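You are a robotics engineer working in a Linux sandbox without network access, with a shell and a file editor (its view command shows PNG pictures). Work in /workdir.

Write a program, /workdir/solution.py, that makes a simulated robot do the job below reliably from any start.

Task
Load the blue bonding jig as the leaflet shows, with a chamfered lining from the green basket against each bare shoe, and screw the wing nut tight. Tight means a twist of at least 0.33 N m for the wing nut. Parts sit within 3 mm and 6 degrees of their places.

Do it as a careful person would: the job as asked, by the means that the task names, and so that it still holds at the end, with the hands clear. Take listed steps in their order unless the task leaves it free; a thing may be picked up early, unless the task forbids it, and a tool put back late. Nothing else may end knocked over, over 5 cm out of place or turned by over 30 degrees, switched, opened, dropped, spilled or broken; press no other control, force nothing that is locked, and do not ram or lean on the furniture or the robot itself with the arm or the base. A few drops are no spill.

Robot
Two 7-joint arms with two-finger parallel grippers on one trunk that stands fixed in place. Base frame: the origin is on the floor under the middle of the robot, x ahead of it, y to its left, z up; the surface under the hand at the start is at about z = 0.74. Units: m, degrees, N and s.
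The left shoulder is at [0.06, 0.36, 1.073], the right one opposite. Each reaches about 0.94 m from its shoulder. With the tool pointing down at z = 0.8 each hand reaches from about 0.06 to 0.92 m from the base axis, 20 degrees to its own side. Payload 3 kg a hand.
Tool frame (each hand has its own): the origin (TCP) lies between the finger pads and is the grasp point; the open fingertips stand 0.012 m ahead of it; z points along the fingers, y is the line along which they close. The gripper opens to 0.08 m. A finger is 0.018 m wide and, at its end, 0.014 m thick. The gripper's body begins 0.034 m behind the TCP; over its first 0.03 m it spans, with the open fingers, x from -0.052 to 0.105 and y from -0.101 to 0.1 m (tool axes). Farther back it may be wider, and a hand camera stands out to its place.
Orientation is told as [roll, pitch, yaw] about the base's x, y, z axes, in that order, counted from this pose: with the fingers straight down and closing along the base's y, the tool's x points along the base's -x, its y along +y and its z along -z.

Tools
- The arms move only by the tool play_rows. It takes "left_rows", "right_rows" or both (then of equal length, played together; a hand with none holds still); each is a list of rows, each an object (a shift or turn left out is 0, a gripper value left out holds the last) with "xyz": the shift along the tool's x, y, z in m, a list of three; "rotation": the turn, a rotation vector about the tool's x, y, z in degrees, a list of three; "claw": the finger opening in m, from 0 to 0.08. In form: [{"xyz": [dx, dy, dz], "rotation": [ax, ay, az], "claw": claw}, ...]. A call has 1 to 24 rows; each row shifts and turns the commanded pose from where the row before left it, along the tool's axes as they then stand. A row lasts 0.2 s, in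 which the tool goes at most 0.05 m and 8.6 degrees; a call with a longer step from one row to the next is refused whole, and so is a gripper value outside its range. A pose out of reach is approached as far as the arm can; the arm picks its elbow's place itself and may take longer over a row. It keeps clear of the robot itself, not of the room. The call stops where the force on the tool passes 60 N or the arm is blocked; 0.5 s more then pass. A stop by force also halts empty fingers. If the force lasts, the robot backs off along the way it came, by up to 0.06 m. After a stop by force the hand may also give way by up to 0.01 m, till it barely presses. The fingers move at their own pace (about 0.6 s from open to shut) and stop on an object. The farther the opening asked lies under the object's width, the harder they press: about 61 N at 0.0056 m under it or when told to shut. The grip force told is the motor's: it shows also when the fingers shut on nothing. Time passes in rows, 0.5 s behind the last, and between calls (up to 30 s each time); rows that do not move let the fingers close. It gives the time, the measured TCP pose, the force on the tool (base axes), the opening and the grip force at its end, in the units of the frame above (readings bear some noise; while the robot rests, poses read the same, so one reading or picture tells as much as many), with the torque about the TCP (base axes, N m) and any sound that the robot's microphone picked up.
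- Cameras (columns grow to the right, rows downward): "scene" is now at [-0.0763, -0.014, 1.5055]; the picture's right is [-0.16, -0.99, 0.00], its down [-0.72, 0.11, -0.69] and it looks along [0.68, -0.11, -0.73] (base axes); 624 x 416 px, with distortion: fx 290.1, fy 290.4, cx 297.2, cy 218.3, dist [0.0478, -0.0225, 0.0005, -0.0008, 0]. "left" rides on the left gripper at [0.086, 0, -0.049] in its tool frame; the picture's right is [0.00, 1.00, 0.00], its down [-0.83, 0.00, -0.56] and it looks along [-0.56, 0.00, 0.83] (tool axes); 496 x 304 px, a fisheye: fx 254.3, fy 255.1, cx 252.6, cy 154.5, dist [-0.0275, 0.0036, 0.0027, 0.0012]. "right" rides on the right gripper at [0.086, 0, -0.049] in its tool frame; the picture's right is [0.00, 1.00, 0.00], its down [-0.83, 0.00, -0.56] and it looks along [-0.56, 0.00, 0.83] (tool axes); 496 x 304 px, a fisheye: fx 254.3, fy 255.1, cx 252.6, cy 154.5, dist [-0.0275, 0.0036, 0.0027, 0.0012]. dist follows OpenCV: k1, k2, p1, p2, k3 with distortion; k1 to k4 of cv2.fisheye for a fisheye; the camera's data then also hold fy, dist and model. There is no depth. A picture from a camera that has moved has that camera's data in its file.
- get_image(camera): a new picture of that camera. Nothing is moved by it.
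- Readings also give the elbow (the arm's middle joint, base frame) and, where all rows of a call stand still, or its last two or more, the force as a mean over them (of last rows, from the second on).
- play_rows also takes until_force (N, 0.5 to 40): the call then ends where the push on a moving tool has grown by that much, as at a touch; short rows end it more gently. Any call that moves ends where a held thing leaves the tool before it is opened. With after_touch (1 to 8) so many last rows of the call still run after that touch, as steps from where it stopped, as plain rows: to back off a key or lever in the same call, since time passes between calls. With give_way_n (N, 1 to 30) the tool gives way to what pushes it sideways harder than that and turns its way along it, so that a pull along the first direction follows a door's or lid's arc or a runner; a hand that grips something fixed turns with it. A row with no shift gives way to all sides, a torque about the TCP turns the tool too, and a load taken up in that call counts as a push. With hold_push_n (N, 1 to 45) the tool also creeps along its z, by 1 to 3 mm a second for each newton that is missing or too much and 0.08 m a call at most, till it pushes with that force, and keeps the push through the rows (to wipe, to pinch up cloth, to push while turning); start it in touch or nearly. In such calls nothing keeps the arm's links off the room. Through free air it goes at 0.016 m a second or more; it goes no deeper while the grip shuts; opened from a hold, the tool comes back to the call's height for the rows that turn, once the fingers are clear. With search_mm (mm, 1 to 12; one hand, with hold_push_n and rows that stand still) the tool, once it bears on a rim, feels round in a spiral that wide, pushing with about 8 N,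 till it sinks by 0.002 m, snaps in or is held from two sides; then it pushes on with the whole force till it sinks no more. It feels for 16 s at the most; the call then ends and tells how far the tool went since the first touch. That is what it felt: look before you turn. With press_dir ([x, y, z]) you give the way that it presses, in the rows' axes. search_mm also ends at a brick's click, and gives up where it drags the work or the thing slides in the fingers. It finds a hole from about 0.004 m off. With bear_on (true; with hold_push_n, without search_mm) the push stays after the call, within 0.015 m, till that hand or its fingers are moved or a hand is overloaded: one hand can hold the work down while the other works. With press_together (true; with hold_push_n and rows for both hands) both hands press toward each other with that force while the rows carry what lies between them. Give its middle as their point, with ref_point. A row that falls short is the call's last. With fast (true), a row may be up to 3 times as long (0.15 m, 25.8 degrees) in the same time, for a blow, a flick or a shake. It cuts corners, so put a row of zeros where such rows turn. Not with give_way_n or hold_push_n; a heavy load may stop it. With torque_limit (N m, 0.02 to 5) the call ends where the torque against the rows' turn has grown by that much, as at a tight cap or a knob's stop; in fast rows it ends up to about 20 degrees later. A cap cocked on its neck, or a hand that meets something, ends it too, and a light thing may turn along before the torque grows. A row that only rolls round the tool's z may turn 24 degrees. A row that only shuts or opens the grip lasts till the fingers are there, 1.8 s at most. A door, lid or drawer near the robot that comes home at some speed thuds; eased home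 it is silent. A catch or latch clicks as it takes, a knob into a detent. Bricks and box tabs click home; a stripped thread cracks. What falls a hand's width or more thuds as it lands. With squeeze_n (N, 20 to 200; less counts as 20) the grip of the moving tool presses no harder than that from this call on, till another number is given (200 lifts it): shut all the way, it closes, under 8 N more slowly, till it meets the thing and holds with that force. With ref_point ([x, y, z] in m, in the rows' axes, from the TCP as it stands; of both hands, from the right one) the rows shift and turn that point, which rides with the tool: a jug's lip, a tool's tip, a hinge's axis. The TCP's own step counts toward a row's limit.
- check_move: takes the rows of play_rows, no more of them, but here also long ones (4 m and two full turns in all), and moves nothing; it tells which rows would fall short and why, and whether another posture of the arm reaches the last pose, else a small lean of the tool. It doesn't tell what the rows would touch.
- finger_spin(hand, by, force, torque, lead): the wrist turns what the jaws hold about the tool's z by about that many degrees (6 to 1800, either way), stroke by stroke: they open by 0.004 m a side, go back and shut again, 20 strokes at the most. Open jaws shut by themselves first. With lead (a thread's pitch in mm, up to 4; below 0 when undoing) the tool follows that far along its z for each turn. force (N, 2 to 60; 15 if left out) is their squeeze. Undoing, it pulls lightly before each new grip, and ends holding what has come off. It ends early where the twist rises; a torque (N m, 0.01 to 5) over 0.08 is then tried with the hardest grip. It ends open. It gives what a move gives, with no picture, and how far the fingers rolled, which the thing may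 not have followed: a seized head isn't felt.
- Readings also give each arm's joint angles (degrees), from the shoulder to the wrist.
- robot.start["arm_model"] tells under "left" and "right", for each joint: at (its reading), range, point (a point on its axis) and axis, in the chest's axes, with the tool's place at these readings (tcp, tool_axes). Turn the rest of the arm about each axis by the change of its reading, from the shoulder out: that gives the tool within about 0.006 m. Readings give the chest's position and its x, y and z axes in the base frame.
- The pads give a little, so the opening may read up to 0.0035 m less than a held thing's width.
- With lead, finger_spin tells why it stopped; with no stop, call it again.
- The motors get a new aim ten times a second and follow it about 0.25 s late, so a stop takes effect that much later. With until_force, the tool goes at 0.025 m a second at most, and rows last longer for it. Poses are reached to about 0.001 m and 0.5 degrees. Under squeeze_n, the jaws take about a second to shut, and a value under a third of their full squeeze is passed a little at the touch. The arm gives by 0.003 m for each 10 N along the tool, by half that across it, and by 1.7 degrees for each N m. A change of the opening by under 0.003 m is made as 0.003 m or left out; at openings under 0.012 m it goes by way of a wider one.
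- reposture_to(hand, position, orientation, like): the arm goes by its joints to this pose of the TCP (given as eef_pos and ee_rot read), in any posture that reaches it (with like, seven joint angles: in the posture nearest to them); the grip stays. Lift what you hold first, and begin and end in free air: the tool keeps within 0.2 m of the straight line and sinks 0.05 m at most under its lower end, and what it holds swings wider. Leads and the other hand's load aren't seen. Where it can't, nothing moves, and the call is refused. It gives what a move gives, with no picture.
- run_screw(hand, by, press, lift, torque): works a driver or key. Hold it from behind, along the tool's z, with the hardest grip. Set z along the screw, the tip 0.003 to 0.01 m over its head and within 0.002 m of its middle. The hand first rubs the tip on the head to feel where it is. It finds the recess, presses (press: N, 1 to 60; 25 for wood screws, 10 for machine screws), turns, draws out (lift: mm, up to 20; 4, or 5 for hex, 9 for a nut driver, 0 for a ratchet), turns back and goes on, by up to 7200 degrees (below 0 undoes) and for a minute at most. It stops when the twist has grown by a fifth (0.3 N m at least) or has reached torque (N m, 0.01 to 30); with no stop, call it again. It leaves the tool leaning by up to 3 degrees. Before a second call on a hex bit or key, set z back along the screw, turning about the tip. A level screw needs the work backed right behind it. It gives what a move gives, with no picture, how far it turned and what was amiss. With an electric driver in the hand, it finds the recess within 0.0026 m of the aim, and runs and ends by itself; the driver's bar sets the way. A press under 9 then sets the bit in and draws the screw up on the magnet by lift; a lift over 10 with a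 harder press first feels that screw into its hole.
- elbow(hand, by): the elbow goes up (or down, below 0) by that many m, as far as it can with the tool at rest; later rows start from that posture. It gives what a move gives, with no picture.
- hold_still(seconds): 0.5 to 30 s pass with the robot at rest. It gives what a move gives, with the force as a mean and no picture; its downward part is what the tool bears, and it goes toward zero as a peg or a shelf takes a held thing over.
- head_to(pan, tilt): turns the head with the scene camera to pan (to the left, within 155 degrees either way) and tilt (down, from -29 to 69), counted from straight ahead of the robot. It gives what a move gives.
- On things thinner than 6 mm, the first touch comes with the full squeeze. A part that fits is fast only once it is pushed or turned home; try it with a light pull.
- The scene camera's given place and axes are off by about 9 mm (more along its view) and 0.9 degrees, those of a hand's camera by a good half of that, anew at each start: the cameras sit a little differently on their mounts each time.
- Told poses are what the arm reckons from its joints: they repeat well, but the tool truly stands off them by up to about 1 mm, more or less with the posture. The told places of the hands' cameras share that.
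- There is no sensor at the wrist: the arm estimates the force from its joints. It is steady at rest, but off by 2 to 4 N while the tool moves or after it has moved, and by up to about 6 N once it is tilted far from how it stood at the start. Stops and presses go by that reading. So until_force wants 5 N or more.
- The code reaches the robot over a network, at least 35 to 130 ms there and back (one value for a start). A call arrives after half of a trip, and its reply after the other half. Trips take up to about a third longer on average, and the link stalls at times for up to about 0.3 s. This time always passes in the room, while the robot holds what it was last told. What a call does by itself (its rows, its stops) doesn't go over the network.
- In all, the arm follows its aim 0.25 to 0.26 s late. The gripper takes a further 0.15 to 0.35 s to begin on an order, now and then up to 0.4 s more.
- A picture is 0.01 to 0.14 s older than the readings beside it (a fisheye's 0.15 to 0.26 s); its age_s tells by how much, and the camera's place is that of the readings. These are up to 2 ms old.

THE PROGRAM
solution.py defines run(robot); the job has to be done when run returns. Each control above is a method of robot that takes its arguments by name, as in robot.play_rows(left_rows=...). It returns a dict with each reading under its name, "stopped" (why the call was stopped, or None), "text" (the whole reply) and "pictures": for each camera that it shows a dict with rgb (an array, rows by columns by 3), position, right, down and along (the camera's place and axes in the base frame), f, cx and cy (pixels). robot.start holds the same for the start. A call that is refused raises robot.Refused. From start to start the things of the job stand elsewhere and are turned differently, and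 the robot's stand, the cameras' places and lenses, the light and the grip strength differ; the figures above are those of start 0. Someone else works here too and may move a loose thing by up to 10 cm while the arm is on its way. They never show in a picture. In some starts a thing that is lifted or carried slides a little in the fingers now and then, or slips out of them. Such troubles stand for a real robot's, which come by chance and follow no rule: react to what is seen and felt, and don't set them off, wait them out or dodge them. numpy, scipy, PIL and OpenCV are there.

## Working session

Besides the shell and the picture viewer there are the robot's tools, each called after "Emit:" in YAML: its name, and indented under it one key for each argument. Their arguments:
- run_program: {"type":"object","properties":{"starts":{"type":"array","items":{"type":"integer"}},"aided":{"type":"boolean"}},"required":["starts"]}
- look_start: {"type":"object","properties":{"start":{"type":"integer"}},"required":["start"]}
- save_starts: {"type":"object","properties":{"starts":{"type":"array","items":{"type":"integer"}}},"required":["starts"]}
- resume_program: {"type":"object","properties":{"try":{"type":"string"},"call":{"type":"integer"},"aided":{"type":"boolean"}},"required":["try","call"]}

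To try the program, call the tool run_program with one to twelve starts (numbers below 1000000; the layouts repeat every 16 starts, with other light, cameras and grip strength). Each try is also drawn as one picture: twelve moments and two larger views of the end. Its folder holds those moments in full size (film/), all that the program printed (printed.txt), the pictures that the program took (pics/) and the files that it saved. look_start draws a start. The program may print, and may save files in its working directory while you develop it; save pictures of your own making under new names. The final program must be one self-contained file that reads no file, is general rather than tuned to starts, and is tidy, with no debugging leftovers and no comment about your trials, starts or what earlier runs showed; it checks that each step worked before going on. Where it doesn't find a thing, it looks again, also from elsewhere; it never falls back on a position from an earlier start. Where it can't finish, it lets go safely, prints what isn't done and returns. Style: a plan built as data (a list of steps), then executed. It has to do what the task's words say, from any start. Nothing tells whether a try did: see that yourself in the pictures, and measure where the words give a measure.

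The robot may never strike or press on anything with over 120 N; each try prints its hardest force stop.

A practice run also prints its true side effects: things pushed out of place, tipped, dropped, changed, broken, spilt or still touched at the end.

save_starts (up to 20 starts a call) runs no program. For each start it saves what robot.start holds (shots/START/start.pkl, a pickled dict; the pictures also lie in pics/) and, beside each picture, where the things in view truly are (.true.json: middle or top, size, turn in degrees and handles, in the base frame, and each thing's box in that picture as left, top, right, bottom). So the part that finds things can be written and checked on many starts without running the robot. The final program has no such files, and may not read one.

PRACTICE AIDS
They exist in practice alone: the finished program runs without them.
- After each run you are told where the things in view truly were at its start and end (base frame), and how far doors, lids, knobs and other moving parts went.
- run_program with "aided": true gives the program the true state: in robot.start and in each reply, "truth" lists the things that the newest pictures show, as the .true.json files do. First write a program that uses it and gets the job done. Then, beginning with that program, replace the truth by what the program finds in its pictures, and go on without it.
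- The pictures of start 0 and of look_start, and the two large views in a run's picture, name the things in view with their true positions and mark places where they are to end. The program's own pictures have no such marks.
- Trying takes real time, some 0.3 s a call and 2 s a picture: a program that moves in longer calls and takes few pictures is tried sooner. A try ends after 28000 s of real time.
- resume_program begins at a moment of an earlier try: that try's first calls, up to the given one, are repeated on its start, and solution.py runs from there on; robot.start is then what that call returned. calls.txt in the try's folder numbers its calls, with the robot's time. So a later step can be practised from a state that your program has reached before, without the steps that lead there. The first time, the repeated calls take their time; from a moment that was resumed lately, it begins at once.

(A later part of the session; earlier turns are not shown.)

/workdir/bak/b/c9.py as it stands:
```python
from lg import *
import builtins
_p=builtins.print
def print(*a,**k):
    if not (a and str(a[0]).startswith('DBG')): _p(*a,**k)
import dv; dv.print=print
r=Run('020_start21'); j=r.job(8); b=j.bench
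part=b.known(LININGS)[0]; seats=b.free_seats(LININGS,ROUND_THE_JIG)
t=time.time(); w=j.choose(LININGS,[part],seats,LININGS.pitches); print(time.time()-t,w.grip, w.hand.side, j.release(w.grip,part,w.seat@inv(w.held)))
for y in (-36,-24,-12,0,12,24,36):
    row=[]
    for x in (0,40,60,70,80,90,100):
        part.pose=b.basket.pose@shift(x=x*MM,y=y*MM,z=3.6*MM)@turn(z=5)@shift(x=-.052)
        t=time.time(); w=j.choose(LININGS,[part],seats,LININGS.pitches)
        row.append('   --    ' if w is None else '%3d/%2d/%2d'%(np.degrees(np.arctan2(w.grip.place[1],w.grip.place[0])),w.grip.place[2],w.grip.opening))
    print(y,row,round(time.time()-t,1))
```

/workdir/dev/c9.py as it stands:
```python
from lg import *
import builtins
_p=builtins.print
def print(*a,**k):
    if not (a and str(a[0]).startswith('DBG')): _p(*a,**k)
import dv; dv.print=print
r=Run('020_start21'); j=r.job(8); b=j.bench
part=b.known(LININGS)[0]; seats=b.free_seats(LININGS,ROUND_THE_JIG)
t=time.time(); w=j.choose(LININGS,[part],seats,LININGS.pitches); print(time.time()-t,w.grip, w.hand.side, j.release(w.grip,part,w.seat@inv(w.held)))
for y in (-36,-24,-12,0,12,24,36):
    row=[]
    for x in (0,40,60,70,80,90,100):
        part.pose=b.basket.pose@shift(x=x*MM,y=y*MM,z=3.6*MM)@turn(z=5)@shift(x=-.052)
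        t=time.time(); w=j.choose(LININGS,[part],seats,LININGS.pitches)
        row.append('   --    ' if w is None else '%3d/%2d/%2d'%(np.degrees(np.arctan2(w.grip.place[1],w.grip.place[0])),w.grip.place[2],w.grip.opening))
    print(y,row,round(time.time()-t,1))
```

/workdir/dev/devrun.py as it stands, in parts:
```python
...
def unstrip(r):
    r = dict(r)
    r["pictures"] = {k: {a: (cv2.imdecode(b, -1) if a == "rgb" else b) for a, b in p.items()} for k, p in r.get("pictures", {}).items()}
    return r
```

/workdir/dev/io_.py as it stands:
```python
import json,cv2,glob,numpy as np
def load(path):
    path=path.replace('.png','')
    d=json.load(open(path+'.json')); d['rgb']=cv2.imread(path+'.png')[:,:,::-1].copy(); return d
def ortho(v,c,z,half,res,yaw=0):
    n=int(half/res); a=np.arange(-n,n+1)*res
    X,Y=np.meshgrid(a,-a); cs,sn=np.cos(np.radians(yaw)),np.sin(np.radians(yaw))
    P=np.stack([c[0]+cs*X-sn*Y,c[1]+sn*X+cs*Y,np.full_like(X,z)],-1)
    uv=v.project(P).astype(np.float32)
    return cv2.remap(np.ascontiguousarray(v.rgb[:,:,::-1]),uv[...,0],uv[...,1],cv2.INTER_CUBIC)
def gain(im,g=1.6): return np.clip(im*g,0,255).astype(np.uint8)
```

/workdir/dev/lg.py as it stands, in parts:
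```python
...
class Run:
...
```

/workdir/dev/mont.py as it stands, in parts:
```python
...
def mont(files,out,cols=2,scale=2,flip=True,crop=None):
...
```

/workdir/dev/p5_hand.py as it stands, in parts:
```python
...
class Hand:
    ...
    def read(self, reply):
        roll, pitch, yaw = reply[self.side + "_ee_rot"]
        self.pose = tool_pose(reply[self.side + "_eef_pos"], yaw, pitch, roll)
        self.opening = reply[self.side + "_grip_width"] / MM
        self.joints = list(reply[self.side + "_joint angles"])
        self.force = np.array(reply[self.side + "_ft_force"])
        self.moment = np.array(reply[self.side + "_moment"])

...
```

```bash
cd /workdir && cat dev/devrun.py dev/t3.py dev/t8.py sm.sh; ls runs | tail -8
```

```text
import builtins
_LOG = []
def print(*a):
    line = " ".join(map(str, a)); _LOG.append(line)
    open("dbg.txt", "a").write(line + "\n")
    if not line.startswith(("DBG", "==", "   [")): builtins.print(line[:400])


class Recorder:
    def __init__(self, robot):
        self.robot, self.start, self.Refused, self.log, self.n = robot, robot.start, robot.Refused, [], 0
        self.log.append(("start", {}, self.strip(robot.start)))

    @staticmethod
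    def strip(r):
        r = dict(r)
        r["pictures"] = {k: {a: (cv2.imencode(".png", b)[1] if a == "rgb" else b) for a, b in p.items()} for k, p in r.get("pictures", {}).items()}
        return r

    def __getattr__(self, name):
        def call(**kw):
            r = getattr(self.robot, name)(**kw)
            self.n += 1
            self.log.append((name, kw, self.strip(r)))
            if r.get("stopped"): print("   [%d] stopped:" % self.n, r["stopped"])
            if name == "get_image": print("   [%d] picture" % self.n)
            odd = [l for l in r.get("text", "").splitlines() if not l.startswith(("left_", "right_", "chest", "head", "time", "taken", "left joints", "right joints", "stopped"))]
            if odd: print("   [%d]" % self.n, odd)
            return r
        return call


def dump_state(job):
    b = job.bench
    P = lambda p: p and (p.kind.name, p.pose, p.quality, p.tumbled)
    return dict(jig=b.jig, table=b.table, basket=P(b.basket), rest=b.rest, boards=b.boards, loose=[P(p) for p in b.loose], placed=[P(p) for p in b.placed],
                ground=list(b.ground), astray=P(b.astray), active=job.active and job.active.side, hands=[(h.mount, h.calibrated, h.aim, h.pose, h.opening) for h in job.hands])


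def load_state(job, s):
    b = job.bench
    K = {k.name: k for k in (SHOES, RINGS, LININGS, CONES, WASHERS, NUTS, BASKETS)}
    P = lambda p: p and Part(K[p[0]], *p[1:])
    b.jig, b.table, b.basket, b.rest, b.boards, b.ground = s["jig"], s["table"], P(s["basket"]), s["rest"], s["boards"], list(s.get("ground", s.get("vacated")))
    b.astray = P(s.get("astray"))
    b.loose, b.placed = [P(p) for p in s["loose"]], [P(p) for p in s["placed"]]
    for h, x in zip(job.hands, s["hands"]):
        h.mount, h.calibrated, h.aim, h.pose, h.opening = x
        if h.side == s["active"]: job.active = h


def unstrip(r):
    r = dict(r)
    r["pictures"] = {k: {a: (cv2.imdecode(b, -1) if a == "rgb" else b) for a, b in p.items()} for k, p in r.get("pictures", {}).items()}
    return r


RESUME = None
def run(robot):
    import pickle, time, traceback
    np.set_printoptions(precision=2, suppress=True, linewidth=170, legacy="1.25")
    rec, states, first = Recorder(robot), {}, 0
    try:
        if RESUME:
            old = pickle.load(open(f"/workdir/runs/{RESUME[0]}/log.pkl", "rb")); first = RESUME[1]
            rec.n = old["states"][first][0]; rec.log = old["log"][:rec.n + 1]; rec.start = unstrip(rec.log[0][2]); states = {k: v for k, v in old["states"].items() if k < first}
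        job = Job(rec)
        if RESUME: load_state(job, old["states"][first][1])
        result = "ALL DONE"
        for i, (words, *step) in list(enumerate(PLAN))[first:]:
            states[i] = rec.n, dump_state(job)
            print("== step", i, words, "call", rec.n, "cpu", round(time.process_time()))
            if not job.carry_out(*step):
                result = "NOT DONE " + words; break
        states[99] = rec.n, dump_state(job)
        job.withdraw()
    except Exception:
        print(traceback.format_exc()); result = "CRASH " + traceback.format_exc()[-300:]
    finally:
        pickle.dump(dict(log=rec.log, states=states), open("log.pkl", "wb"))
    print(result)


RESUME = None
def run(robot):
    import pickle, time, traceback
    np.set_printoptions(precision=2, suppress=True, linewidth=170, legacy="1.25")
    rec, states, first = Recorder(robot), {}, 0
    try:
        if RESUME:
            old = pickle.load(open(f"/workdir/runs/{RESUME[0]}/log.pkl", "rb")); first = RESUME[1]
            rec.n = old["states"][first][0]; rec.log = old["log"][:rec.n + 1]; rec.start = unstrip(rec.log[0][2]); states = {k: v for k, v in old["states"].items() if k < first}
        job = Job(rec)
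        if RESUME: load_state(job, old["states"][first][1])
        result = "ALL DONE"
        rng = np.random.default_rng(int(abs(robot.start["left_eef_pos"][0]) * 1e4 + robot.start["pictures"]["left"]["f"] * 100))
        plain, drops = job.carry_to, set()
        def carry_to(way, height):
            b, h = job.bench, way.hand
            if way.part.kind is not SHOES and height != 30 and len(b.placed) not in drops:
                drops.add(len(b.placed))
                real, got = h.move, []
                h.move = lambda *goals, **kw: got.extend(goals)
                job.travel(h, raised(way.seat @ inv(way.held), height), load=carry(way.held, way.part.kind.shape.points))
                h.move = real
                poses = [h.aim]
                for g in got: poses += h.path(poses[-1], g, LOADED_STRIDE)
                h.play(poses[1:rng.integers(2, len(poses) + 1)])
                print("DBG DROP", way.part.kind.name, "at", as_six(inv(b.jig) @ h.aim)[:3])
                h.grip(way.grip.loose); h.move(raised(h.aim, 40)); h.grip(way.grip.width - 8)
                job.check_hold(way)
            plain(way, height)
        job.carry_to = carry_to
        for i, (words, *step) in list(enumerate(PLAN))[first:12]:
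            states[i] = rec.n, dump_state(job)
            print("== step", i, words, "call", rec.n, "cpu", round(time.process_time()))
            if not job.carry_out(*step):
                result = "NOT DONE " + words; break
        states[99] = rec.n, dump_state(job)
        job.withdraw()
    except Exception:
        print(traceback.format_exc()); result = "CRASH " + traceback.format_exc()[-300:]
    finally:
        pickle.dump(dict(log=rec.log, states=states), open("log.pkl", "wb"))
    print(result)
#!/bin/bash
# condensed debug log of a run
grep -v "picture" /workdir/runs/$1/dbg.txt | sed 's/Grip(place=//; s/, width=[^)]*)//; s/; the commanded pose.*//; s/DBG //; s/  */ /g' | cut -c1-${2:-170}
028_start35
028_start36
028_start37
028_start38
029_start2
029_start32
029_start38
029_start5
```

```bash
cd /workdir && for s in 38 5 2 32; do echo "=== $s"; grep -E "Trouble|DROP|== step" runs/029_start$s/dbg.txt | sed 's/DBG //; s/  */ /g' | cut -c1-110 | uniq -c | tail -32; done
```

```text
=== 38
      1 == step 0 find the jig call 0 cpu 1
      1 == step 1 find the parts call 3 cpu 1
      1 == step 2 put the first shoe on its pins call 19 cpu 21
      1 == step 3 put the second shoe on its pins call 37 cpu 22
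      1 == step 4 put the third shoe on its pins call 55 cpu 24
      1 == step 5 lay the clamp ring round the shoes call 73 cpu 26
      1 DROP clamp ring at [-47.44 33.03 67.2 ]
      1 Trouble: the clamp ring slipped from the fingers.
      1 == step 6 stand the first lining between a shoe and the ring call 103 cpu 40
      1 DROP lining at [ 45.75 202.99 102.6 ]
      1 Trouble: the lining slipped from the fingers.
      1 Trouble: the lining has moved.
      1 == step 7 stand the second lining between a shoe and the ring call 165 cpu 76
      1 DROP lining at [-51.7 -1.25 85.75]
      1 Trouble: the lining slipped from the fingers.
      1 == step 8 stand the third lining between a shoe and the ring call 220 cpu 134
      1 Trouble: no grip brings the lining to its seat.
      1 DROP lining at [ -2.31 -148.74 57.6 ]
      1 Trouble: the lining slipped from the fingers.
      8 Trouble: no grip brings the lining to its seat.
=== 5
      1 == step 0 find the jig call 0 cpu 1
      1 == step 1 find the parts call 3 cpu 1
      1 == step 2 put the first shoe on its pins call 17 cpu 20
      1 == step 3 put the second shoe on its pins call 36 cpu 22
      1 == step 4 put the third shoe on its pins call 54 cpu 24
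      1 == step 5 lay the clamp ring round the shoes call 74 cpu 30
      1 DROP clamp ring at [ 24.81 -148.7 75.6 ]
      1 Trouble: the clamp ring slipped from the fingers.
      1 == step 6 stand the first lining between a shoe and the ring call 115 cpu 39
      1 DROP lining at [ 39.61 37.48 102.6 ]
      1 Trouble: the lining slipped from the fingers.
      1 Trouble: no hand can bring the lining to its seat.
      1 Trouble: the grip missed the lining.
      1 Trouble: the lining has moved.
      6 Trouble: no hand can bring the lining to its seat.
=== 2
      1 == step 0 find the jig call 0 cpu 1
      1 == step 1 find the parts call 3 cpu 1
      1 == step 2 put the first shoe on its pins call 17 cpu 20
      1 == step 3 put the second shoe on its pins call 36 cpu 22
      1 == step 4 put the third shoe on its pins call 55 cpu 24
      1 == step 5 lay the clamp ring round the shoes call 75 cpu 26
      1 DROP clamp ring at [-57.6 0. 60.3]
      1 Trouble: the clamp ring slipped from the fingers.
      1 == step 6 stand the first lining between a shoe and the ring call 99 cpu 31
      1 DROP lining at [ -2.93 107.97 102.6 ]
      1 Trouble: the lining slipped from the fingers.
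      1 == step 7 stand the second lining between a shoe and the ring call 159 cpu 69
      1 DROP lining at [ 22.57 -25.67 111.6 ]
      1 Trouble: the lining slipped from the fingers.
      1 == step 8 stand the third lining between a shoe and the ring call 219 cpu 138
      1 DROP lining at [ 5.56 -140.14 42.24]
      1 Trouble: the lining slipped from the fingers.
      1 == step 9 put the spreader cone on the stud call 290 cpu 188
      1 DROP spreader cone at [49. 4.16 88.26]
      1 Trouble: the spreader cone slipped from the fingers.
      1 == step 10 put the washer on the cone call 334 cpu 193
      1 Trouble: the washer has moved.
      1 DROP washer at [ 0. -3.31 75.6 ]
      1 Trouble: the washer slipped from the fingers.
      1 Trouble: no hand can bring the washer to its seat.
      1 Trouble: no washer was found.
=== 32
      1 == step 0 find the jig call 0 cpu 1
      1 == step 1 find the parts call 3 cpu 1
      1 == step 2 put the first shoe on its pins call 19 cpu 21
      1 == step 3 put the second shoe on its pins call 39 cpu 23
      1 == step 4 put the third shoe on its pins call 59 cpu 25
      1 == step 5 lay the clamp ring round the shoes call 87 cpu 32
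      1 DROP clamp ring at [ 15.51 -119.11 111.6 ]
      1 Trouble: the clamp ring slipped from the fingers.
      1 == step 6 stand the first lining between a shoe and the ring call 157 cpu 83
      1 DROP lining at [ 28.79 213.55 102.6 ]
      1 Trouble: the lining slipped from the fingers.
      1 == step 7 stand the second lining between a shoe and the ring call 204 cpu 106
      1 DROP lining at [-47.47 -20.53 52.06]
      1 Trouble: the lining slipped from the fingers.
      1 == step 8 stand the third lining between a shoe and the ring call 237 cpu 164
      1 DROP lining at [-23.62 230.45 92.52]
      1 Trouble: the lining slipped from the fingers.
      1 Trouble: no hand can bring the lining to its seat.
      1 == step 9 put the spreader cone on the stud call 313 cpu 413
      1 DROP spreader cone at [20.84 6.69 93.6 ]
      1 Trouble: the spreader cone slipped from the fingers.
      1 == step 10 put the washer on the cone call 376 cpu 430
      1 DROP washer at [-69.77 21.38 75.6 ]
      1 Trouble: the washer slipped from the fingers.
      1 Trouble: the washer has moved.
      1 == step 11 start the wing nut on its thread call 428 cpu 436
      1 DROP wing nut at [11.08 -9.48 74.24]
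      1 Trouble: the wing nut slipped from the fingers.
      1 Trouble: no wing nut was found.
```

```bash
cd /workdir && ./sm.sh 029_start38 150 | awk '/== step 8/{p=1} p' | head -90
```

```text
== step 8 stand the third lining between a shoe and the ring call 220 cpu 134
choose 4.8 right [49. 0. 9.6] 68 lean 90 90 1 0
again lining 1.69 [-0.91 -0.38 -0.31 -0.21 -0.22 0.34]
close 0.91 344 [ 0.03 0.22 -0.2 0.07 -0.24 0.11]
grasp off [-0.13 0.83 -0.9 -0.03 -0.07 0.12] 0.0
width 57.8
held 1.0 299 [ 0.15 0. 0.93 -0.3 1.03 -0.31]
held 1.0 298 [ 0.07 0.01 1. -0.33 1.11 -0.35]
survey [0.51 0.22 0.73] [('spreader cone', 1.43), ('wing nut', 1.7), ('washer', 1.8)]
fallen 1.78 [ 777. -104. 740.] 90; 1.78 [ 778. -104. 740.] 90; 1.47 [ 896. -214. 742.] 90;
choose 3.9 right [48.95 0. 10.38] 68 lean 90 90 8 8
again lining 1.87 [ 0.2 -0. 0.72 -0.34 0.27 -0.17]
close 0.97 344 [ 0.36 -0.14 -0.37 -0.01 -0.34 0.05]
grasp off [-0.14 -0.35 -0.3 0.22 0.01 -0.23] 0.0
width 57.8
held 0.98 302 [-0.04 -0.05 -0.12 0.33 0.37 0.34]
held 0.98 302 [-0.04 -0.05 -0.12 0.33 0.37 0.34]
survey [0.51 0.22 0.73] [('spreader cone', 1.43), ('wing nut', 1.7), ('washer', 1.8)]
fallen 1.77 [ 777. -103. 740.] 90; 1.76 [ 777. -103. 740.] 90; 1.43 [ 777. -102. 740.] 85;
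choose 12.7 right [45.77 -0. 8.45] 68 lean 90 15 23 53
again lining 1.93 [ 0.35 0.63 -0.66 -0.04 0.23 -0.08]
close 0.99 301 [-0.27 0.33 0.1 -0.11 -0.43 -0.06]
grasp off [ 0.08 -0.41 -0.02 -0.07 0.03 0.05] 0.0
width 58.0
held 0.98 296 [-0.51 -0.04 -0.13 0.08 0.47 -0.02]
held 0.76 401 [-1.94 0.02 4.13 -0.04 17.3 -0.04]
survey [0.51 0.22 0.73] [('spreader cone', 1.43), ('wing nut', 1.7), ('washer', 1.8)]
fallen 1.58 [ 784. -114. 740.] 90; 1.57 [ 784. -114. 740.] 90; 1.49 [ 896. -215. 742.] 90;
choose 6.0 right [48.95 0. 10.38] 68 lean 90 90 8 8
again lining 1.86 [ 0.45 -0.49 0.27 -0.77 0.02 -0.9 ]
close 0.97 344 [ 0.22 0.32 0.2 0.01 0.16 -0.12]
grasp off [ 0.1 0.07 -0.46 0.04 0.39 -0.19] 0.0
width 57.9
held 0.99 302 [-0.02 -0.16 0.1 1.18 -0.17 -0.03]
held 0.99 302 [-0.02 -0.16 0.1 1.18 -0.17 -0.03]
Trouble: no grip brings the lining to its seat.
survey [0.51 0.22 0.73] [('spreader cone', 1.43), ('wing nut', 1.7), ('washer', 1.8)]
fallen 1.73 [ 778. -103. 740.] 90; 1.73 [ 778. -103. 740.] 90; 1.48 [ 897. -215. 741.] 85;
choose 12.7 right [45.77 -0. 8.45] 68 lean 90 15 23 53
again lining 1.84 [ 0.45 0.13 -0.61 -0.38 0.18 -0.27]
close 1.0 301 [-0.07 0.16 -0.13 0.12 -0.47 -0.06]
grasp off [-0.53 -0.04 -0.51 0.18 0.04 -0.29] 0.0
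width 58.0
held 0.97 298 [ 0.36 -0.09 0.66 -0.42 0.36 0.28]
held 0.77 392 [-1.03 -0.01 4.95 -0.53 17.68 0.22]
survey [0.51 0.22 0.73] [('spreader cone', 1.43), ('wing nut', 1.7), ('washer', 1.8)]
fallen 1.85 [775. -97. 744.] 0; 1.84 [775. -97. 744.] 0; 1.37 [ 898. -214. 739.] 86;
choose 2.5 right [51.7 0. 11.63] 22 lean 0 0 6 6
again lining 1.91 [-0.96 -0.09 0.06 -0. -0. 0.02]
close 0.97 357 [ 0.55 -0.43 -0.11 -0. -0. 0.11]
grasp off [-0.14 0.36 -0.05 0.18 0.1 -0.18] 0.0
width 4.0
DROP lining at [ -2.31 -148.74 57.6 ]
Trouble: the lining slipped from the fingers.
survey [0.51 0.22 0.73] [('spreader cone', 1.43), ('wing nut', 1.7), ('washer', 1.8)]
fallen 1.94 [754. -62. 740.] 90; 1.94 [754. -62. 740.] 90; 1.93 [754. -62. 740.] 89;
choose 3.8 right [47.03 0.52 9.6 ] 32 lean 90 90 7 8
again lining 2.04 [ 1.38 -1.73 0.01 -0.07 -0.52 0.83]
close 0.91 285 [-0.72 0.32 0.43 -0.07 0.12 -0.4 ]
grasp off [-0.21 -0.19 0.46 0.19 -0.11 -0.16] 0.0
width 19.2
held 0.98 202 [-0.17 -0.02 0.06 -0.26 0.06 -0.24]
held 0.77 208 [-0.11 -0.06 4.98 -0.12 10.15 -0.17]
survey [0.51 0.22 0.73] [('spreader cone', 1.43), ('wing nut', 1.7), ('washer', 1.8)]
fallen 1.89 [ 778. -102. 740.] 90; 1.89 [ 778. -102. 740.] 90; 1.89 [ 778. -102. 740.] 90;
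choose 4.3 right [47.14 1.04 9.6 ] 32 lean 90 90 15 15
again lining 1.96 [ 0.27 2.02 0.46 -0.09 0.63 -1.2 ]
close 1.0 285 [ 0.33 0.03 -0.18 0.42 -0.22 0.2 ]
grasp off [0.17 0.1 0.54 0.16 0.11 0.02] 0.0
width 19.099999999999998
held 0.99 250 [-0.33 -0.23 0.17 0.23 0.44 0.29]
held 0.87 204 [-0.92 -0.14 0.15 0.12 -1.98 0.43]
survey [0.51 0.23 0.73] [('spreader cone', 1.43), ('wing nut', 1.7), ('washer', 1.8)]
fallen 1.89 [ 776. -103. 740.] 91; 1.88 [ 776. -103. 740.] 89; 1.88 [ 776. -103. 740.] 91;
choose 4.2 right [47.14 -1.04 9.6 ] 32 lean 91 90 14 15
again lining 1.98 [ 0.14 -2.03 -0.37 -0.58 0.58 1.31]
close 0.99 287 [ 0.24 -0.64 0.86 0.16 0.19 0.04]
grasp off [-0.55 -0.05 0.33 0.16 -0.18 0.33] 0.0
width 19.099999999999998
held 0.97 245 [-0.34 -0.19 0.26 0.23 0.26 0.11]
held 0.84 179 [-0.49 -0.08 -0.09 -0.07 -1.81 -0.27]
survey [0.51 0.22 0.73] [('spreader cone', 1.43), ('wing nut', 1.7), ('washer', 1.8)]
fallen 1.89 [ 777. -103. 739.] 91; 1.88 [ 777. -103. 739.] 89; 1.88 [ 777. -103. 740.] 90;
choose 4.2 right [47.14 1.04 9.6 ] 32 lean 91 90 16 15
again lining 2.03 [ 1.64 1.53 0.36 0.09 0.69 -0.77]
close 1.0 297 [-0.16 0.38 -0.16 0.14 -0.1 0.29]
grasp off [-0.1 0.26 -0.67 0.12 0.09 0. ] 0.0
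width 19.099999999999998
held 0.81 236 [-0.08 -0.38 0.49 0.03 0.2 -0.3 ]
held 0.77 195 [-1.16 -0.24 0.23 -0.08 -5.81 0.19]
```

```bash
cd /workdir && for s in 2 32; do ./sm.sh 029_start$s 150 | grep -B5 -A3 "washer has moved"; echo; done; ./sm.sh 029_start38 150 | grep -B5 -A3 "lining has moved"; cat dev/c24.py; cat dev/lg.py
```

```text
seated spreader cone 0.9 [ 0.16 0.39 0.24 -0.1 -0.3 0. ] 0.4919938880335919 0.3182848943416956
== step 10 put the washer on the cone call 334 cpu 193
choose 2.7 left [ 0. 0. -2.35] 44 lean 0 0 16 16
again washer 1.74 [-2.17 1.45 -0.09 0. -0. -0. ]
close 0.27 247 [-0.27 0.75 -0.19 -0. -0. -0. ]
Trouble: the washer has moved.
fallen 1.72 [362. 49. 752.] 1;
choose 3.6 left [ 0. 0. -2.35] 44 lean 1 0 16 16
again washer 1.79 [-0. -0.67 -0.34 1.46 -0.61 0. ]

Trouble: the washer slipped from the fingers.
fallen 1.60 [ 552. -150. 743.] 3;
choose 4.9 right [0. 0. 2.1] 44 lean 0 0 0 0
again washer 1.2 [ 2.51 0.06 0.05 -0. -0. 0. ]
close 0.3 247 [-0.57 -0.17 -0.11 -0. 0. -0. ]
Trouble: the washer has moved.
fallen 1.63 [ 552. -150. 743.] 6;
choose 5.5 right [0. 0. 2.1] 44 lean 6 0 6 0
again washer 1.62 [-0.44 -0.05 0.39 -0.92 4.09 0. ]

survey [0.51 0.22 0.73] [('spreader cone', 1.43), ('wing nut', 1.7), ('washer', 1.8), ('lining', 1.86), ('lining', 1.97)]
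fallen 1.98 [537. 185. 747.] 0; 0.00 [483. 138. 770.] 2; 0.00 [460. 116. 744.] 4;
choose 5.5 right [ 50.57 -10.75 12.25] 22 lean 0 0 12 12
again lining 1.52 [ 0.29 -0.14 -0.78 -0.57 -0.24 0.27]
close 0.24 331 [ 0.01 -0.54 -0.35 0.16 -0.09 0.3 ]
Trouble: the lining has moved.
survey [0.51 0.22 0.73] [('spreader cone', 1.43), ('wing nut', 1.7), ('washer', 1.8), ('lining', 1.86), ('lining', 1.97)]
fallen 1.89 [538. 185. 746.] 1; 0.00 [608. 87. 745.] 2; 0.00 [490. 208. 755.] 88;
choose 6.5 right [ 50.57 -10.75 12.25] 22 lean 1 0 11 12
# truth of the shoes over time
exec(open('c9.py').read().split("r=Run(")[0])
r=Run(sys.argv[1]); word=sys.argv[2] if len(sys.argv)>2 else 'shoe'; seen=set()
for i in r.pics():
    for t in r.log[i][2].get('truth',[]):
        if word in t['name']:
            key=(tuple(np.round(np.array(t['centre'])/0.003)),round(t['tilt']/5))
            if key not in seen: seen.add(key); print(i,t['name'],t['centre'],'yaw',t.get('yaw'),'tilt',t['tilt'],t.get('foot_top_z'))
from dv import *
exec(open('/workdir/dev/devrun.py').read()); del print
class Fake:
    def __init__(s,start): s.start=start
class Run:
    def __init__(s,name):
        s.name=name
        d=pickle.load(open(glob.glob(f'/workdir/runs/{name}/log.pkl')[0],'rb')); s.log,s.states=d['log'],d['states']
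        s.start=unstrip(s.log[0][2])
    def job(s,step=None):
        j=Job(Fake(s.start)); load_state(j,s.states[max(s.states) if step is None else step][1]); return j
    def pics(s): return [i for i,l in enumerate(s.log) if l[0]=='get_image']
    def view(s,i,step=None):
        j=s.job(step); side=s.log[i][1]['camera']; r=unstrip(s.log[i][2])
        if side=='scene': return View(r['pictures'][side])
        h=[h for h in j.hands if h.side==side][0]
        k=i
        while side+'_grip_width' not in s.log[k][2]: k-=1
        h.read(s.log[k][2])
        class R:
            def get_image(self,camera): return r
        h.robot=R(); return h.look()
    def show(s,ids,out='/workdir/v/a.png',cols=2,scale=1.6,crop=None,g=1.2):
        ims=[]
        for i in ids:
            p=list(unstrip(s.log[i][2])['pictures'].values())[0]['rgb'][:,:,::-1]
            if s.log[i][1].get('camera')!='scene': p=p[::-1,::-1]
            else: p=cv2.resize(p,(496,304))
            if crop: p=p[crop[1]:crop[3],crop[0]:crop[2]]
            p=cv2.resize(gain(p,g),None,fx=scale,fy=scale,interpolation=cv2.INTER_CUBIC); cv2.putText(p,str(i),(4,18),0,0.6,(0,255,255),2); ims.append(p)
        mont(ims,out,cols,1,False)
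```

```bash
cd /workdir && cat dev/p3_vision.py; cat dev/dv.py | head -60; grep -n -B6 "has moved" runs/029_start{2,32,38}/dbg.txt | grep picture
```

```text
# ---------------------------------------------------------------- pictures

class View:
    """A picture with its camera; mount corrects the camera's told pose."""

    def __init__(self, picture, mount=np.eye(4)):
        self.rgb = np.asarray(picture["rgb"], np.float32)
        axes = np.array([picture[k] for k in ("right", "down", "along")], float).T
        self.told = shift(*picture["position"])
        self.told[:3, :3] = Rotation.from_matrix(axes).as_matrix()
        self.pose = self.told @ mount
        self.focal = np.array([picture["f"], picture.get("fy", picture["f"])], float)
        self.centre = np.array([picture["cx"], picture["cy"]], float)
        self.dist = np.array(picture.get("dist", np.zeros(5)), float)
        self.fisheye = picture.get("model") == "fisheye"
        self.usable = np.ones(self.rgb.shape[:2], np.uint8)
        self.usable[:3] = self.usable[-3:] = self.usable[:, :3] = self.usable[:, -3:] = 0
        if self.fisheye:
            rows, cols = np.indices(self.usable.shape)
            self.usable[np.hypot(cols - self.centre[0], rows - self.centre[1]) > 0.95 * self.focal[0]] = 0
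        self.fingers, self.fields = [], {}

    def pixels(self, points):
        """Where points given in the camera's frame show in the picture."""
        x, y, z = np.moveaxis(points, -1, 0)
        if self.fisheye:
            off = np.hypot(x, y) + 1e-12
            angle = np.arctan2(off, z)
            scale = angle * np.polyval([*self.dist[3::-1], 1], angle ** 2) / off
            flat = np.stack([x * scale, y * scale], -1)
        else:
            k1, k2, p1, p2, k3 = self.dist
            x, y = x / np.maximum(z, 1e-6), y / np.maximum(z, 1e-6)
            r2 = np.minimum(x * x + y * y, 2.0)
            scale = np.polyval([k3, k2, k1, 1], r2)
            flat = np.stack([x * scale + 2 * p1 * x * y + p2 * (r2 + 2 * x * x),
                             y * scale + 2 * p2 * x * y + p1 * (r2 + 2 * y * y)], -1)
        return np.clip(flat * self.focal + self.centre, -9999, 9999)

    def project(self, points):
        return self.pixels(carry(inv(self.pose), points))

    def sample(self, pixels, image=None, method=cv2.INTER_CUBIC):
        image = self.rgb if image is None else image
        grid = pixels.astype(np.float32).reshape(len(pixels), -1, 2)
        return cv2.remap(image, grid, None, method).reshape(pixels.shape[:-1] + image.shape[2:])

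    def shows(self, pixels):
        return self.sample(pixels, self.usable, cv2.INTER_NEAREST) > 0

    def neutral(self):
        """The colour that grey has in this picture, going by the black and white of the fingers."""
        pixels = self.project(np.vstack([carry(pose, shape.cloud) for shape, pose in self.fingers]))
        seen = self.sample(pixels[self.shows(pixels)])
        seen = np.maximum(seen[seen.max(1) < 240], 0) + 4
        return 100 * np.median(seen / seen.mean(1)[:, None], 0)

    def shows_well(self, point):
        """Whether a point is near and in the middle part of the picture, clear of the fingers."""
        across, down = self.project(point[None])[0] - self.centre
        return abs(across) < 170 and -115 < down < 55 and np.linalg.norm(point - self.pose[:3, 3]) < 0.35


SIGHT_STEPS = np.r_[np.arange(0.6, 8, 0.6), np.arange(8, 110, 1.5)] * MM


def in_sight(points, eye, bodies):
    """Which points no body (shape, pose) hides from the eye."""
    clear = np.ones(len(points), bool)
    for shape, pose in bodies:
        starts = carry(inv(pose), points)
        rays = carry(inv(pose), eye) - starts
        rays = rays / np.linalg.norm(rays, axis=1)[:, None] + 1e-12
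        planes = (shape.box[:, None] - starts) / rays
        entry, leave = np.maximum(planes.min(0).max(1), 0), planes.max(0).min(1)
        test = clear & (entry < leave)
        path = starts[test, None] + rays[test, None] * (entry[test, None] + SIGHT_STEPS)[..., None]
        clear[test] = ~shape.holds(path).any(1)
    return clear


class Match:
    """The edges that a shape should show in a view, each paired with the edge found nearest to it."""
    PITCH = 0.5

    def __init__(self, view, camera, shape, pose, others, reach):
        self.view = view
        to_camera = inv(camera) @ pose
        points, tangents, curve = shape.edges(inv(to_camera)[:3, 3])
        pixels = view.pixels(carry(to_camera, points))
        keep = view.shows(pixels)
        keep[keep] = in_sight(carry(pose, points[keep]), camera[:3, 3], [(shape, pose), *others])
        self.points, self.tangents, self.curve, pixels = points[keep], tangents[keep], curve[keep], pixels[keep]
        self.count = len(pixels)
        if self.count < 5:
            self.normals, self.targets = np.zeros((self.count, 2)), pixels
            self.weights = self.strength = self.offsets = np.zeros(self.count)
            return
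        run = view.pixels(carry(to_camera, self.points + self.tangents * EDGE_STEP * MM)) - pixels
        length = np.linalg.norm(run, axis=1) + 1e-9
        self.normals = np.c_[-run[:, 1], run[:, 0]] / length[:, None]
        self.offsets, self.strength = self.search(pixels, reach)
        self.targets = pixels + self.normals * self.offsets[:, None]
        self.weights = np.clip((self.strength - 1.5) / 6, 0, 1) * np.sqrt(np.minimum(length, 2.0) / 2)
        self.weights *= np.where(self.crowded(pixels), 0.25, 1.0)

    def search(self, pixels, reach):
        """Across each edge point: the offset and strength of the best change of colour."""
        steps = np.arange(-reach - 1.5, reach + 1.6, self.PITCH)
        probes = pixels[:, None] + self.normals[:, None] * steps[:, None]
        profiles = self.view.sample(probes)
        breaks = np.flatnonzero((np.diff(self.curve) != 0) | (np.linalg.norm(np.diff(pixels, axis=0), axis=1) > 6))
        profiles = np.vstack([uniform_filter1d(p, 5, 0, mode="nearest") for p in np.split(profiles, breaks + 1)])
        change = np.linalg.norm(profiles[:, 4:] + profiles[:, 3:-1] - profiles[:, 1:-3] - profiles[:, :-4], axis=2) / 3
        steps = steps[3:-3]
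        left, mid, right = change[:, :-2], change[:, 1:-1], change[:, 2:]
        peaks = np.where((mid >= left) & (mid >= right) & self.view.shows(probes[:, 3:-3]), mid, 0)
        best = np.arange(len(pixels)), np.argmax(np.minimum(peaks, 25) * np.exp(-(steps / reach) ** 2), 1)
        fine = 0.5 * (left[best] - right[best]) / np.minimum(left[best] - 2 * mid[best] + right[best], -1e-6)
        return steps[best[1]] + np.clip(fine, -1, 1) * self.PITCH, peaks[best]

    def crowded(self, pixels):
        """Edge points that have another edge running close beside them."""
        a, b = cKDTree(pixels).query_pairs(2.5, output_type="ndarray").T
        beside = (self.curve[a] != self.curve[b]) & (np.abs(np.sum(self.normals[a] * self.normals[b], 1)) > 0.7)
        flags = np.zeros(len(pixels), bool)
        flags[a[beside]] = flags[b[beside]] = True
        return flags

    def errors(self, camera, pose):
        pixels = self.view.pixels(carry(inv(camera) @ pose, self.points))
        return np.sum((pixels - self.targets) * self.normals, 1)

    def support(self):
        """The share of the expected edge points that the picture bears out."""
        return float(np.mean((np.abs(self.offsets) < 1.0) & (self.strength > 3.5))) if self.count >= 5 else 0.0


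def fit_edges(sightings, spread, reaches):
    """Find the unknowns x (0 expected, spread each) that lay the models' edges on the pictures'.

    sightings(x) lists (view, camera pose, shape, pose, other bodies). Returns x and the last matches.
    """
    spread = np.array(spread, float)
    x = np.zeros(len(spread))
    for reach in reaches:
        matches = [Match(*sighting, reach) for sighting in sightings(x)]
        for _ in range(3):
            errors = lambda y: np.concatenate([m.errors(s[1], s[3]) for m, s in zip(matches, sightings(y))])
            now = errors(x)
            slopes = np.stack([errors(x + 0.01 * step) - now for step in np.eye(len(x))], 1) / 0.01
            weights = np.concatenate([m.weights for m in matches]) ** 2 / (1 + (now / (0.3 * reach)) ** 2) ** 2
            normal = slopes.T @ (slopes * weights[:, None]) + np.diag(spread ** -2)
            x = x - np.linalg.solve(normal, slopes.T @ (weights * now) + x / spread ** 2)
    return x, [Match(*sighting, 2.0) for sighting in sightings(x)]


def edge_field(rgb, blur, faint=2.5):
    """Per pixel the edge's doubled direction as a vector: long at a clear edge, short at a faint one."""
    smooth = cv2.GaussianBlur(rgb, (0, 0), 0.8)
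    gx, gy = (cv2.Sobel(smooth, cv2.CV_32F, *order, scale=0.125) for order in ((1, 0), (0, 1)))
    field = np.dstack([(gx * gx - gy * gy).sum(2), 2 * (gx * gy).sum(2)])
    return cv2.GaussianBlur(field / ((gx * gx + gy * gy).sum(2) + faint ** 2)[..., None], (0, 0), blur)


def doubled_normal(run):
    """The doubled direction, as in edge_field, of edges that run along these picture vectors."""
    angle = 2 * np.arctan2(run[..., 0], -run[..., 1])
    return np.stack([np.cos(angle), np.sin(angle)], -1)


def expected_edges(view, shape, pose, others, most=200):
    """Some points on the edges that a view should show of a shape, and their doubled directions there."""
    eye = view.pose[:3, 3]
    points, tangents, _ = shape.edges(carry(inv(pose), eye))
    points, tangents = carry(pose, points[::2]), tangents[::2] @ pose[:3, :3].T
    keep = in_sight(points, eye, [(shape, pose), *others]) & view.shows(view.project(points))
    keep = np.flatnonzero(keep)[::1 + keep.sum() // most]
    return points[keep], doubled_normal(view.project(points[keep] + tangents[keep] * MM) - view.project(points[keep]))


def best_shift(view, shape, poses, shifts, others=(), blur=1.5):
    """Try each pose at each shift (base frame); return the best score and pose."""
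    if blur not in view.fields:
        view.fields[blur] = edge_field(view.rgb, blur) * view.usable[..., None]
    best = -1.0, poses[0]
    for pose in poses:
        points, wanted = expected_edges(view, shape, pose, others)
        if len(points) < 8:
            continue
        found = view.sample(view.project(points + shifts[:, None]), view.fields[blur], cv2.INTER_LINEAR)
        scores = np.einsum("spk,pk->s", found, wanted) / len(points)
        if scores.max() > best[0]:
            best = float(scores.max()), shift(*shifts[scores.argmax()]) @ pose
    return best


def grid(*spans, step=1.0):
    """All shifts (m) within these spans (mm) along x, y and z."""
    return np.array(list(itertools.product(*(np.arange(-s, s + step / 2, step) for s in spans)))) * MM
import sys,json,glob,time,pickle,os
for f in sorted(glob.glob('/workdir/dev/p[0-9]*_*.py')): exec(compile(open(f).read(),f,'exec'))
from io_ import load,gain
from mont import mont
def draw(view,matches,scale=4,pad=12,g=1.4,dots=True):
    px=np.vstack([m.targets for m in matches if m.count]) 
    lo=np.maximum(px.min(0)-pad,0).astype(int); hi=np.minimum(px.max(0)+pad,view.rgb.shape[1::-1]).astype(int)
    im=gain(view.rgb[lo[1]:hi[1],lo[0]:hi[0],::-1],g); im=cv2.resize(im,None,fx=scale,fy=scale,interpolation=cv2.INTER_CUBIC)
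    for m in matches:
        for t,n,o,w in zip(m.targets,m.normals,m.offsets,m.weights):
            p=(t-n*o-lo+0.5)*scale-0.5
            cv2.circle(im,tuple(np.round(p*8).astype(int)),5,(0,255,0) if abs(o)<0.6 and w>0.05 else (0,0,255),-1,cv2.LINE_AA,3)
    return im[::-1,::-1].copy()
def sheet(ims,out,width=1900):
    rows=[[]];w=0
    for im in ims:
        if w+im.shape[1]>width and rows[-1]: rows.append([]); w=0
        rows[-1].append(im); w+=im.shape[1]
    W=max(sum(i.shape[1] for i in r) for r in rows); H=sum(max(i.shape[0] for i in r) for r in rows)
    c=np.zeros((H,W,3),np.uint8); y=0
    for r in rows:
        x=0
        for i in r: c[y:y+i.shape[0],x:x+i.shape[1]]=i; x+=i.shape[1]
        y+=max(i.shape[0] for i in r)
    cv2.imwrite(out,c)
np.set_printoptions(precision=2,suppress=True,linewidth=170)
runs/029_start2/dbg.txt-241-   [336] picture
runs/029_start2/dbg.txt-243-   [338] picture
runs/029_start32/dbg.txt-293-   [399] picture
runs/029_start32/dbg.txt-295-   [401] picture
runs/029_start38/dbg.txt-101-   [132] picture
runs/029_start38/dbg.txt-103-   [134] picture
```

```bash
cd /workdir/dev && cat p5_hand.py | sed -n 60,219p; cat > c32.py <<'E'
exec(open('c9.py').read().split("r=Run(")[0])
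ims=[]
for name,ids in (('029_start2',(336,338)),('029_start32',(399,401)),('029_start38',(132,134))):
    r=Run(name)
    for i in ids:
        p=list(unstrip(r.log[i][2])['pictures'].values())[0]
        print(name,i,p.get('age_s'),r.log[i][2].get('time'),r.log[i-1][2].get('time'),r.log[i-1][0],len(r.log[i-1][1].get('left_rows') or r.log[i-1][1].get('right_rows') or []))
        ims.append(cv2.resize(gain(p['rgb'][::-1,::-1,::-1],1.2),None,fx=1.6,fy=1.6,interpolation=cv2.INTER_CUBIC))
mont(ims,'/workdir/v/a.png',2,1,False)
E
python c32.py
```

```text
    cost = 0.0
    for points, margin in clouds:
        spare = gap(pose, boxes, points) / margin - 1
        if spare < 0:
            return np.inf
        cost += 2 * np.exp(-1.5 * spare)
    return cost


def cheapest(options, extra):
    """Of the options (cost, item) the one that costs least together with extra(item); (inf, None) if none does."""
    best = np.inf, None
    for cost, item in sorted(options, key=lambda option: option[0]):
        if cost >= best[0]:
            break
        cost += extra(item)
        if cost < best[0]:
            best = cost, item
    return best


class Hand:
    """One arm: its readings, the pose it was last told to take (aim), its camera and its moves."""

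    def __init__(self, robot, side):
        self.robot, self.side, self.sign = robot, side, 1 if side == "left" else -1
        start = robot.start
        self.shoulder = np.add(start["chest position"], start["arm_model"][side]["point"][1])
        self.ranges = np.array(start["arm_model"][side]["range"])
        self.read(start)
        self.aim = self.pose
        self.camera = inv(self.pose) @ View(start["pictures"][side]).told
        self.mount, self.calibrated = np.eye(4), False
        self.park = tool_pose((0.30, 0.66 * self.sign, 1.08), 50 * self.sign)
        self.home, self.home_joints = tool_pose((0.5, 0.33 * self.sign, 1.1), 0), self.joints

    def read(self, reply):
        roll, pitch, yaw = reply[self.side + "_ee_rot"]
        self.pose = tool_pose(reply[self.side + "_eef_pos"], yaw, pitch, roll)
        self.opening = reply[self.side + "_grip_width"] / MM
        self.joints = list(reply[self.side + "_joint angles"])
        self.force = np.array(reply[self.side + "_ft_force"])
        self.moment = np.array(reply[self.side + "_moment"])

    def posture(self, pose):
        """The distance from the shoulder to the wrist, and the angle by which the hand bends down from the forearm."""
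        axis = pose[:3, 2]
        flange = pose[:3, 3] - HAND_LENGTH * axis - self.shoulder
        stretch = np.hypot(flange @ axis, np.linalg.norm(flange - (flange @ axis) * axis) - WRIST_OFFSET)
        away = np.linalg.norm(flange[:2])
        outward = np.arctan2(axis[:2] @ flange[:2] / away, -axis[2])
        to_wrist = np.arctan2(away - WRIST_OFFSET * np.cos(outward), WRIST_OFFSET * np.sin(outward) - flange[2])
        at_wrist = np.arccos(min((FOREARM ** 2 - UPPER_ARM ** 2 + stretch ** 2) / (2 * FOREARM * stretch), 1))
        return stretch, np.degrees(to_wrist - at_wrist - outward) - FOREARM_CRANK

    def bearing(self, point):
        return np.degrees(np.arctan2(point[1] - self.shoulder[1], point[0] - self.shoulder[0]))

    def twist(self, pose):
        """The tool's heading against the arm's, counted from the middle of the wrist's range."""
        return wrap(yaw_and_tilt(pose)[0] - self.bearing(pose[:3, 3] - HAND_LENGTH * pose[:3, 2]) + 55 * self.sign)

    def strain(self, pose, slack=0.0):
        """How awkward a pose is for this arm; infinite out of its reach or far from pointing down."""
        if pose[2, 2] > -0.55 + 0.01 * slack:
            return np.inf
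        (stretch, bend), twist, across = self.posture(pose), abs(self.twist(pose)), -self.sign * self.bearing(pose[:3, 3])
        if max(225 - stretch / MM, stretch / MM - 708, twist - 170, 2 * (across - 60), -24 - bend) > slack:
            return np.inf
        return (50 * max(stretch - 0.66, 0.28 - stretch, 0) + 0.15 * max(twist - 145, 0) + 0.004 * twist
                + 0.1 * max(across - 45, 0) + 0.12 * max(10 - bend, 0))

    def wound_up(self):
        """Whether the arm has left its usual posture or has a joint at its end."""
        shoulder = self.joints[0] + self.sign * self.bearing(self.pose[:3, 3])
        return (max(abs(shoulder) - 20, abs(self.joints[2]), abs(self.joints[4]) - 15) > 80
                or np.abs(self.ranges.T - self.joints).min() < 1.5)

    def reposture(self):
        self.read(self.robot.reposture_to(hand=self.side, position=self.home[:3, 3].tolist(), orientation=[0, 0, 0],
                                          like=self.home_joints))
        self.aim = self.pose

    def path(self, start, goal, stride):
        """The poses, one a row, from start to goal; the heading goes round the way that the wrist allows."""
        (yaw, tilt), (end_yaw, end_tilt) = yaw_and_tilt(start), yaw_and_tilt(goal)
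        swing, way = wrap(end_yaw - yaw), goal[:3, 3] - start[:3, 3]
        if abs(swing) > 10 or np.linalg.norm(way[:2]) > 0.05:
            free = self.twist(goal) - self.twist(start) + self.bearing(goal[:3, 3]) - self.bearing(start[:3, 3])
            swing += 360 * round((free - swing) / 360)
        count = int(max(np.linalg.norm(way) / (stride * MM), (abs(swing) + np.linalg.norm(end_tilt - tilt)) / SWING)) + 1
        return [shift(*(start[:3, 3] + part * way)) @ turn(z=yaw + part * swing)
                @ turn(*(tilt + part * (end_tilt - tilt))) @ DOWN for part in np.arange(1, count + 1) / count]

    def play(self, poses, opening=None, **options):
        """Play the poses as rows; returns why they were stopped, or None."""
        for first in range(0, len(poses), 24):
            rows = []
            for pose in poses[first:first + 24]:
                step, self.aim = as_six(inv(self.aim) @ pose), pose
                rows.append({"xyz": (step[:3] * MM).tolist(), "rotation": step[3:].tolist()})
                if opening is not None:
                    rows[-1]["claw"] = float(np.clip(opening, 0, OPEN) * MM)
            reply = self.robot.play_rows(**{self.side + "_rows": rows}, **options)
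            self.read(reply)
            if reply["stopped"]:
                self.aim = self.pose
                return reply["stopped"]
        off = as_six(inv(self.aim) @ self.pose)
        if np.linalg.norm(off[:3]) > 8 or np.linalg.norm(off[3:]) > 4:
            self.aim = self.pose
            return "the arm fell short"
        return None

    def move(self, *goals, stride=STRIDE, opening=None):
        """Go through free air by straight lines, coming to rest at each goal; the aim is kept from drifting off."""
        poses = [self.aim]
        for goal in goals:
            if np.abs(as_six(inv(poses[-1]) @ goal)).max() > 0.05:
                poses += self.path(poses[-1], goal, stride) + [goal]
        stopped = self.play(poses[1:] or poses, opening)
        if stopped:
            raise Trouble(f"the {self.side} arm was held up: {stopped}")
        if len(poses) > 5:
            self.aim = self.aim @ nudge(0.6 * as_six(inv(self.aim) @ self.pose))

    def trim(self, goal, within=0.35):
        """Go to a goal close by, and take up what the arm's dead band leaves."""
        for gain in (1.0, 0.8, 0.8):
            off = as_six(inv(self.pose) @ goal)
            if np.hypot(*off[:2]) < within and abs(off[2]) < 2 * within and np.abs(off[3:]).max() < 1.2 * within:
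                return
            self.move(self.aim @ nudge(gain * off), stride=NEAR_STRIDE)

    def lower(self, by, until=TOUCH):
        """Creep straight down; returns how much of the way (mm) is left where something was touched."""
        start, end = self.aim, self.pose[2, 3] - by * MM
        stopped = self.play(self.path(start, raised(start, -by), CREEP), until_force=until)
        if stopped and "row's line" in stopped:
            self.aim = raised(start, (self.pose[2, 3] - start[2, 3]) / MM)
        return (self.pose[2, 3] - end) / MM if stopped else 0.0

    def roll(self, by, step=23.0, lead=0.0, **options):
        """Turn clockwise about the fingers' axis, advancing by lead (mm) for each full turn."""
        angles = np.linspace(0, by, int(abs(by) / step) + 2)[1:]
        return self.play([self.aim @ shift(z=lead * MM * a / 360) @ turn(z=a) for a in angles], **options)

    def grip(self, opening, **options):
        self.play([self.aim], opening, **options)

    def look(self):
        view = View(self.robot.get_image(camera=self.side)["pictures"][self.side], self.mount)
        view.tool = view.told @ inv(self.camera)
        view.fingers = [(FINGER, view.tool @ turn(z=side) @ shift(y=self.opening * MM / 2)) for side in (0, 180)]
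        return view

    def looking_at(self, target, distance, yaw, pitch):
        """The tool's pose with the target straight before its camera."""
        pose = tool_pose((0, 0, 0), yaw, pitch)
        return shift(*(target - carry(pose @ self.camera @ self.mount, (0, 0, distance)))) @ pose
029_start2 336 0.196 None 680.8 play_rows 5
029_start2 338 0.19 None 682.5 play_rows 4
029_start32 399 0.161 None 779.4 play_rows 12
029_start32 401 0.164 None 781.3 play_rows 5
029_start38 132 0.2 None 248.1 play_rows 7
029_start38 134 0.173 None 249.8 play_rows 4
```

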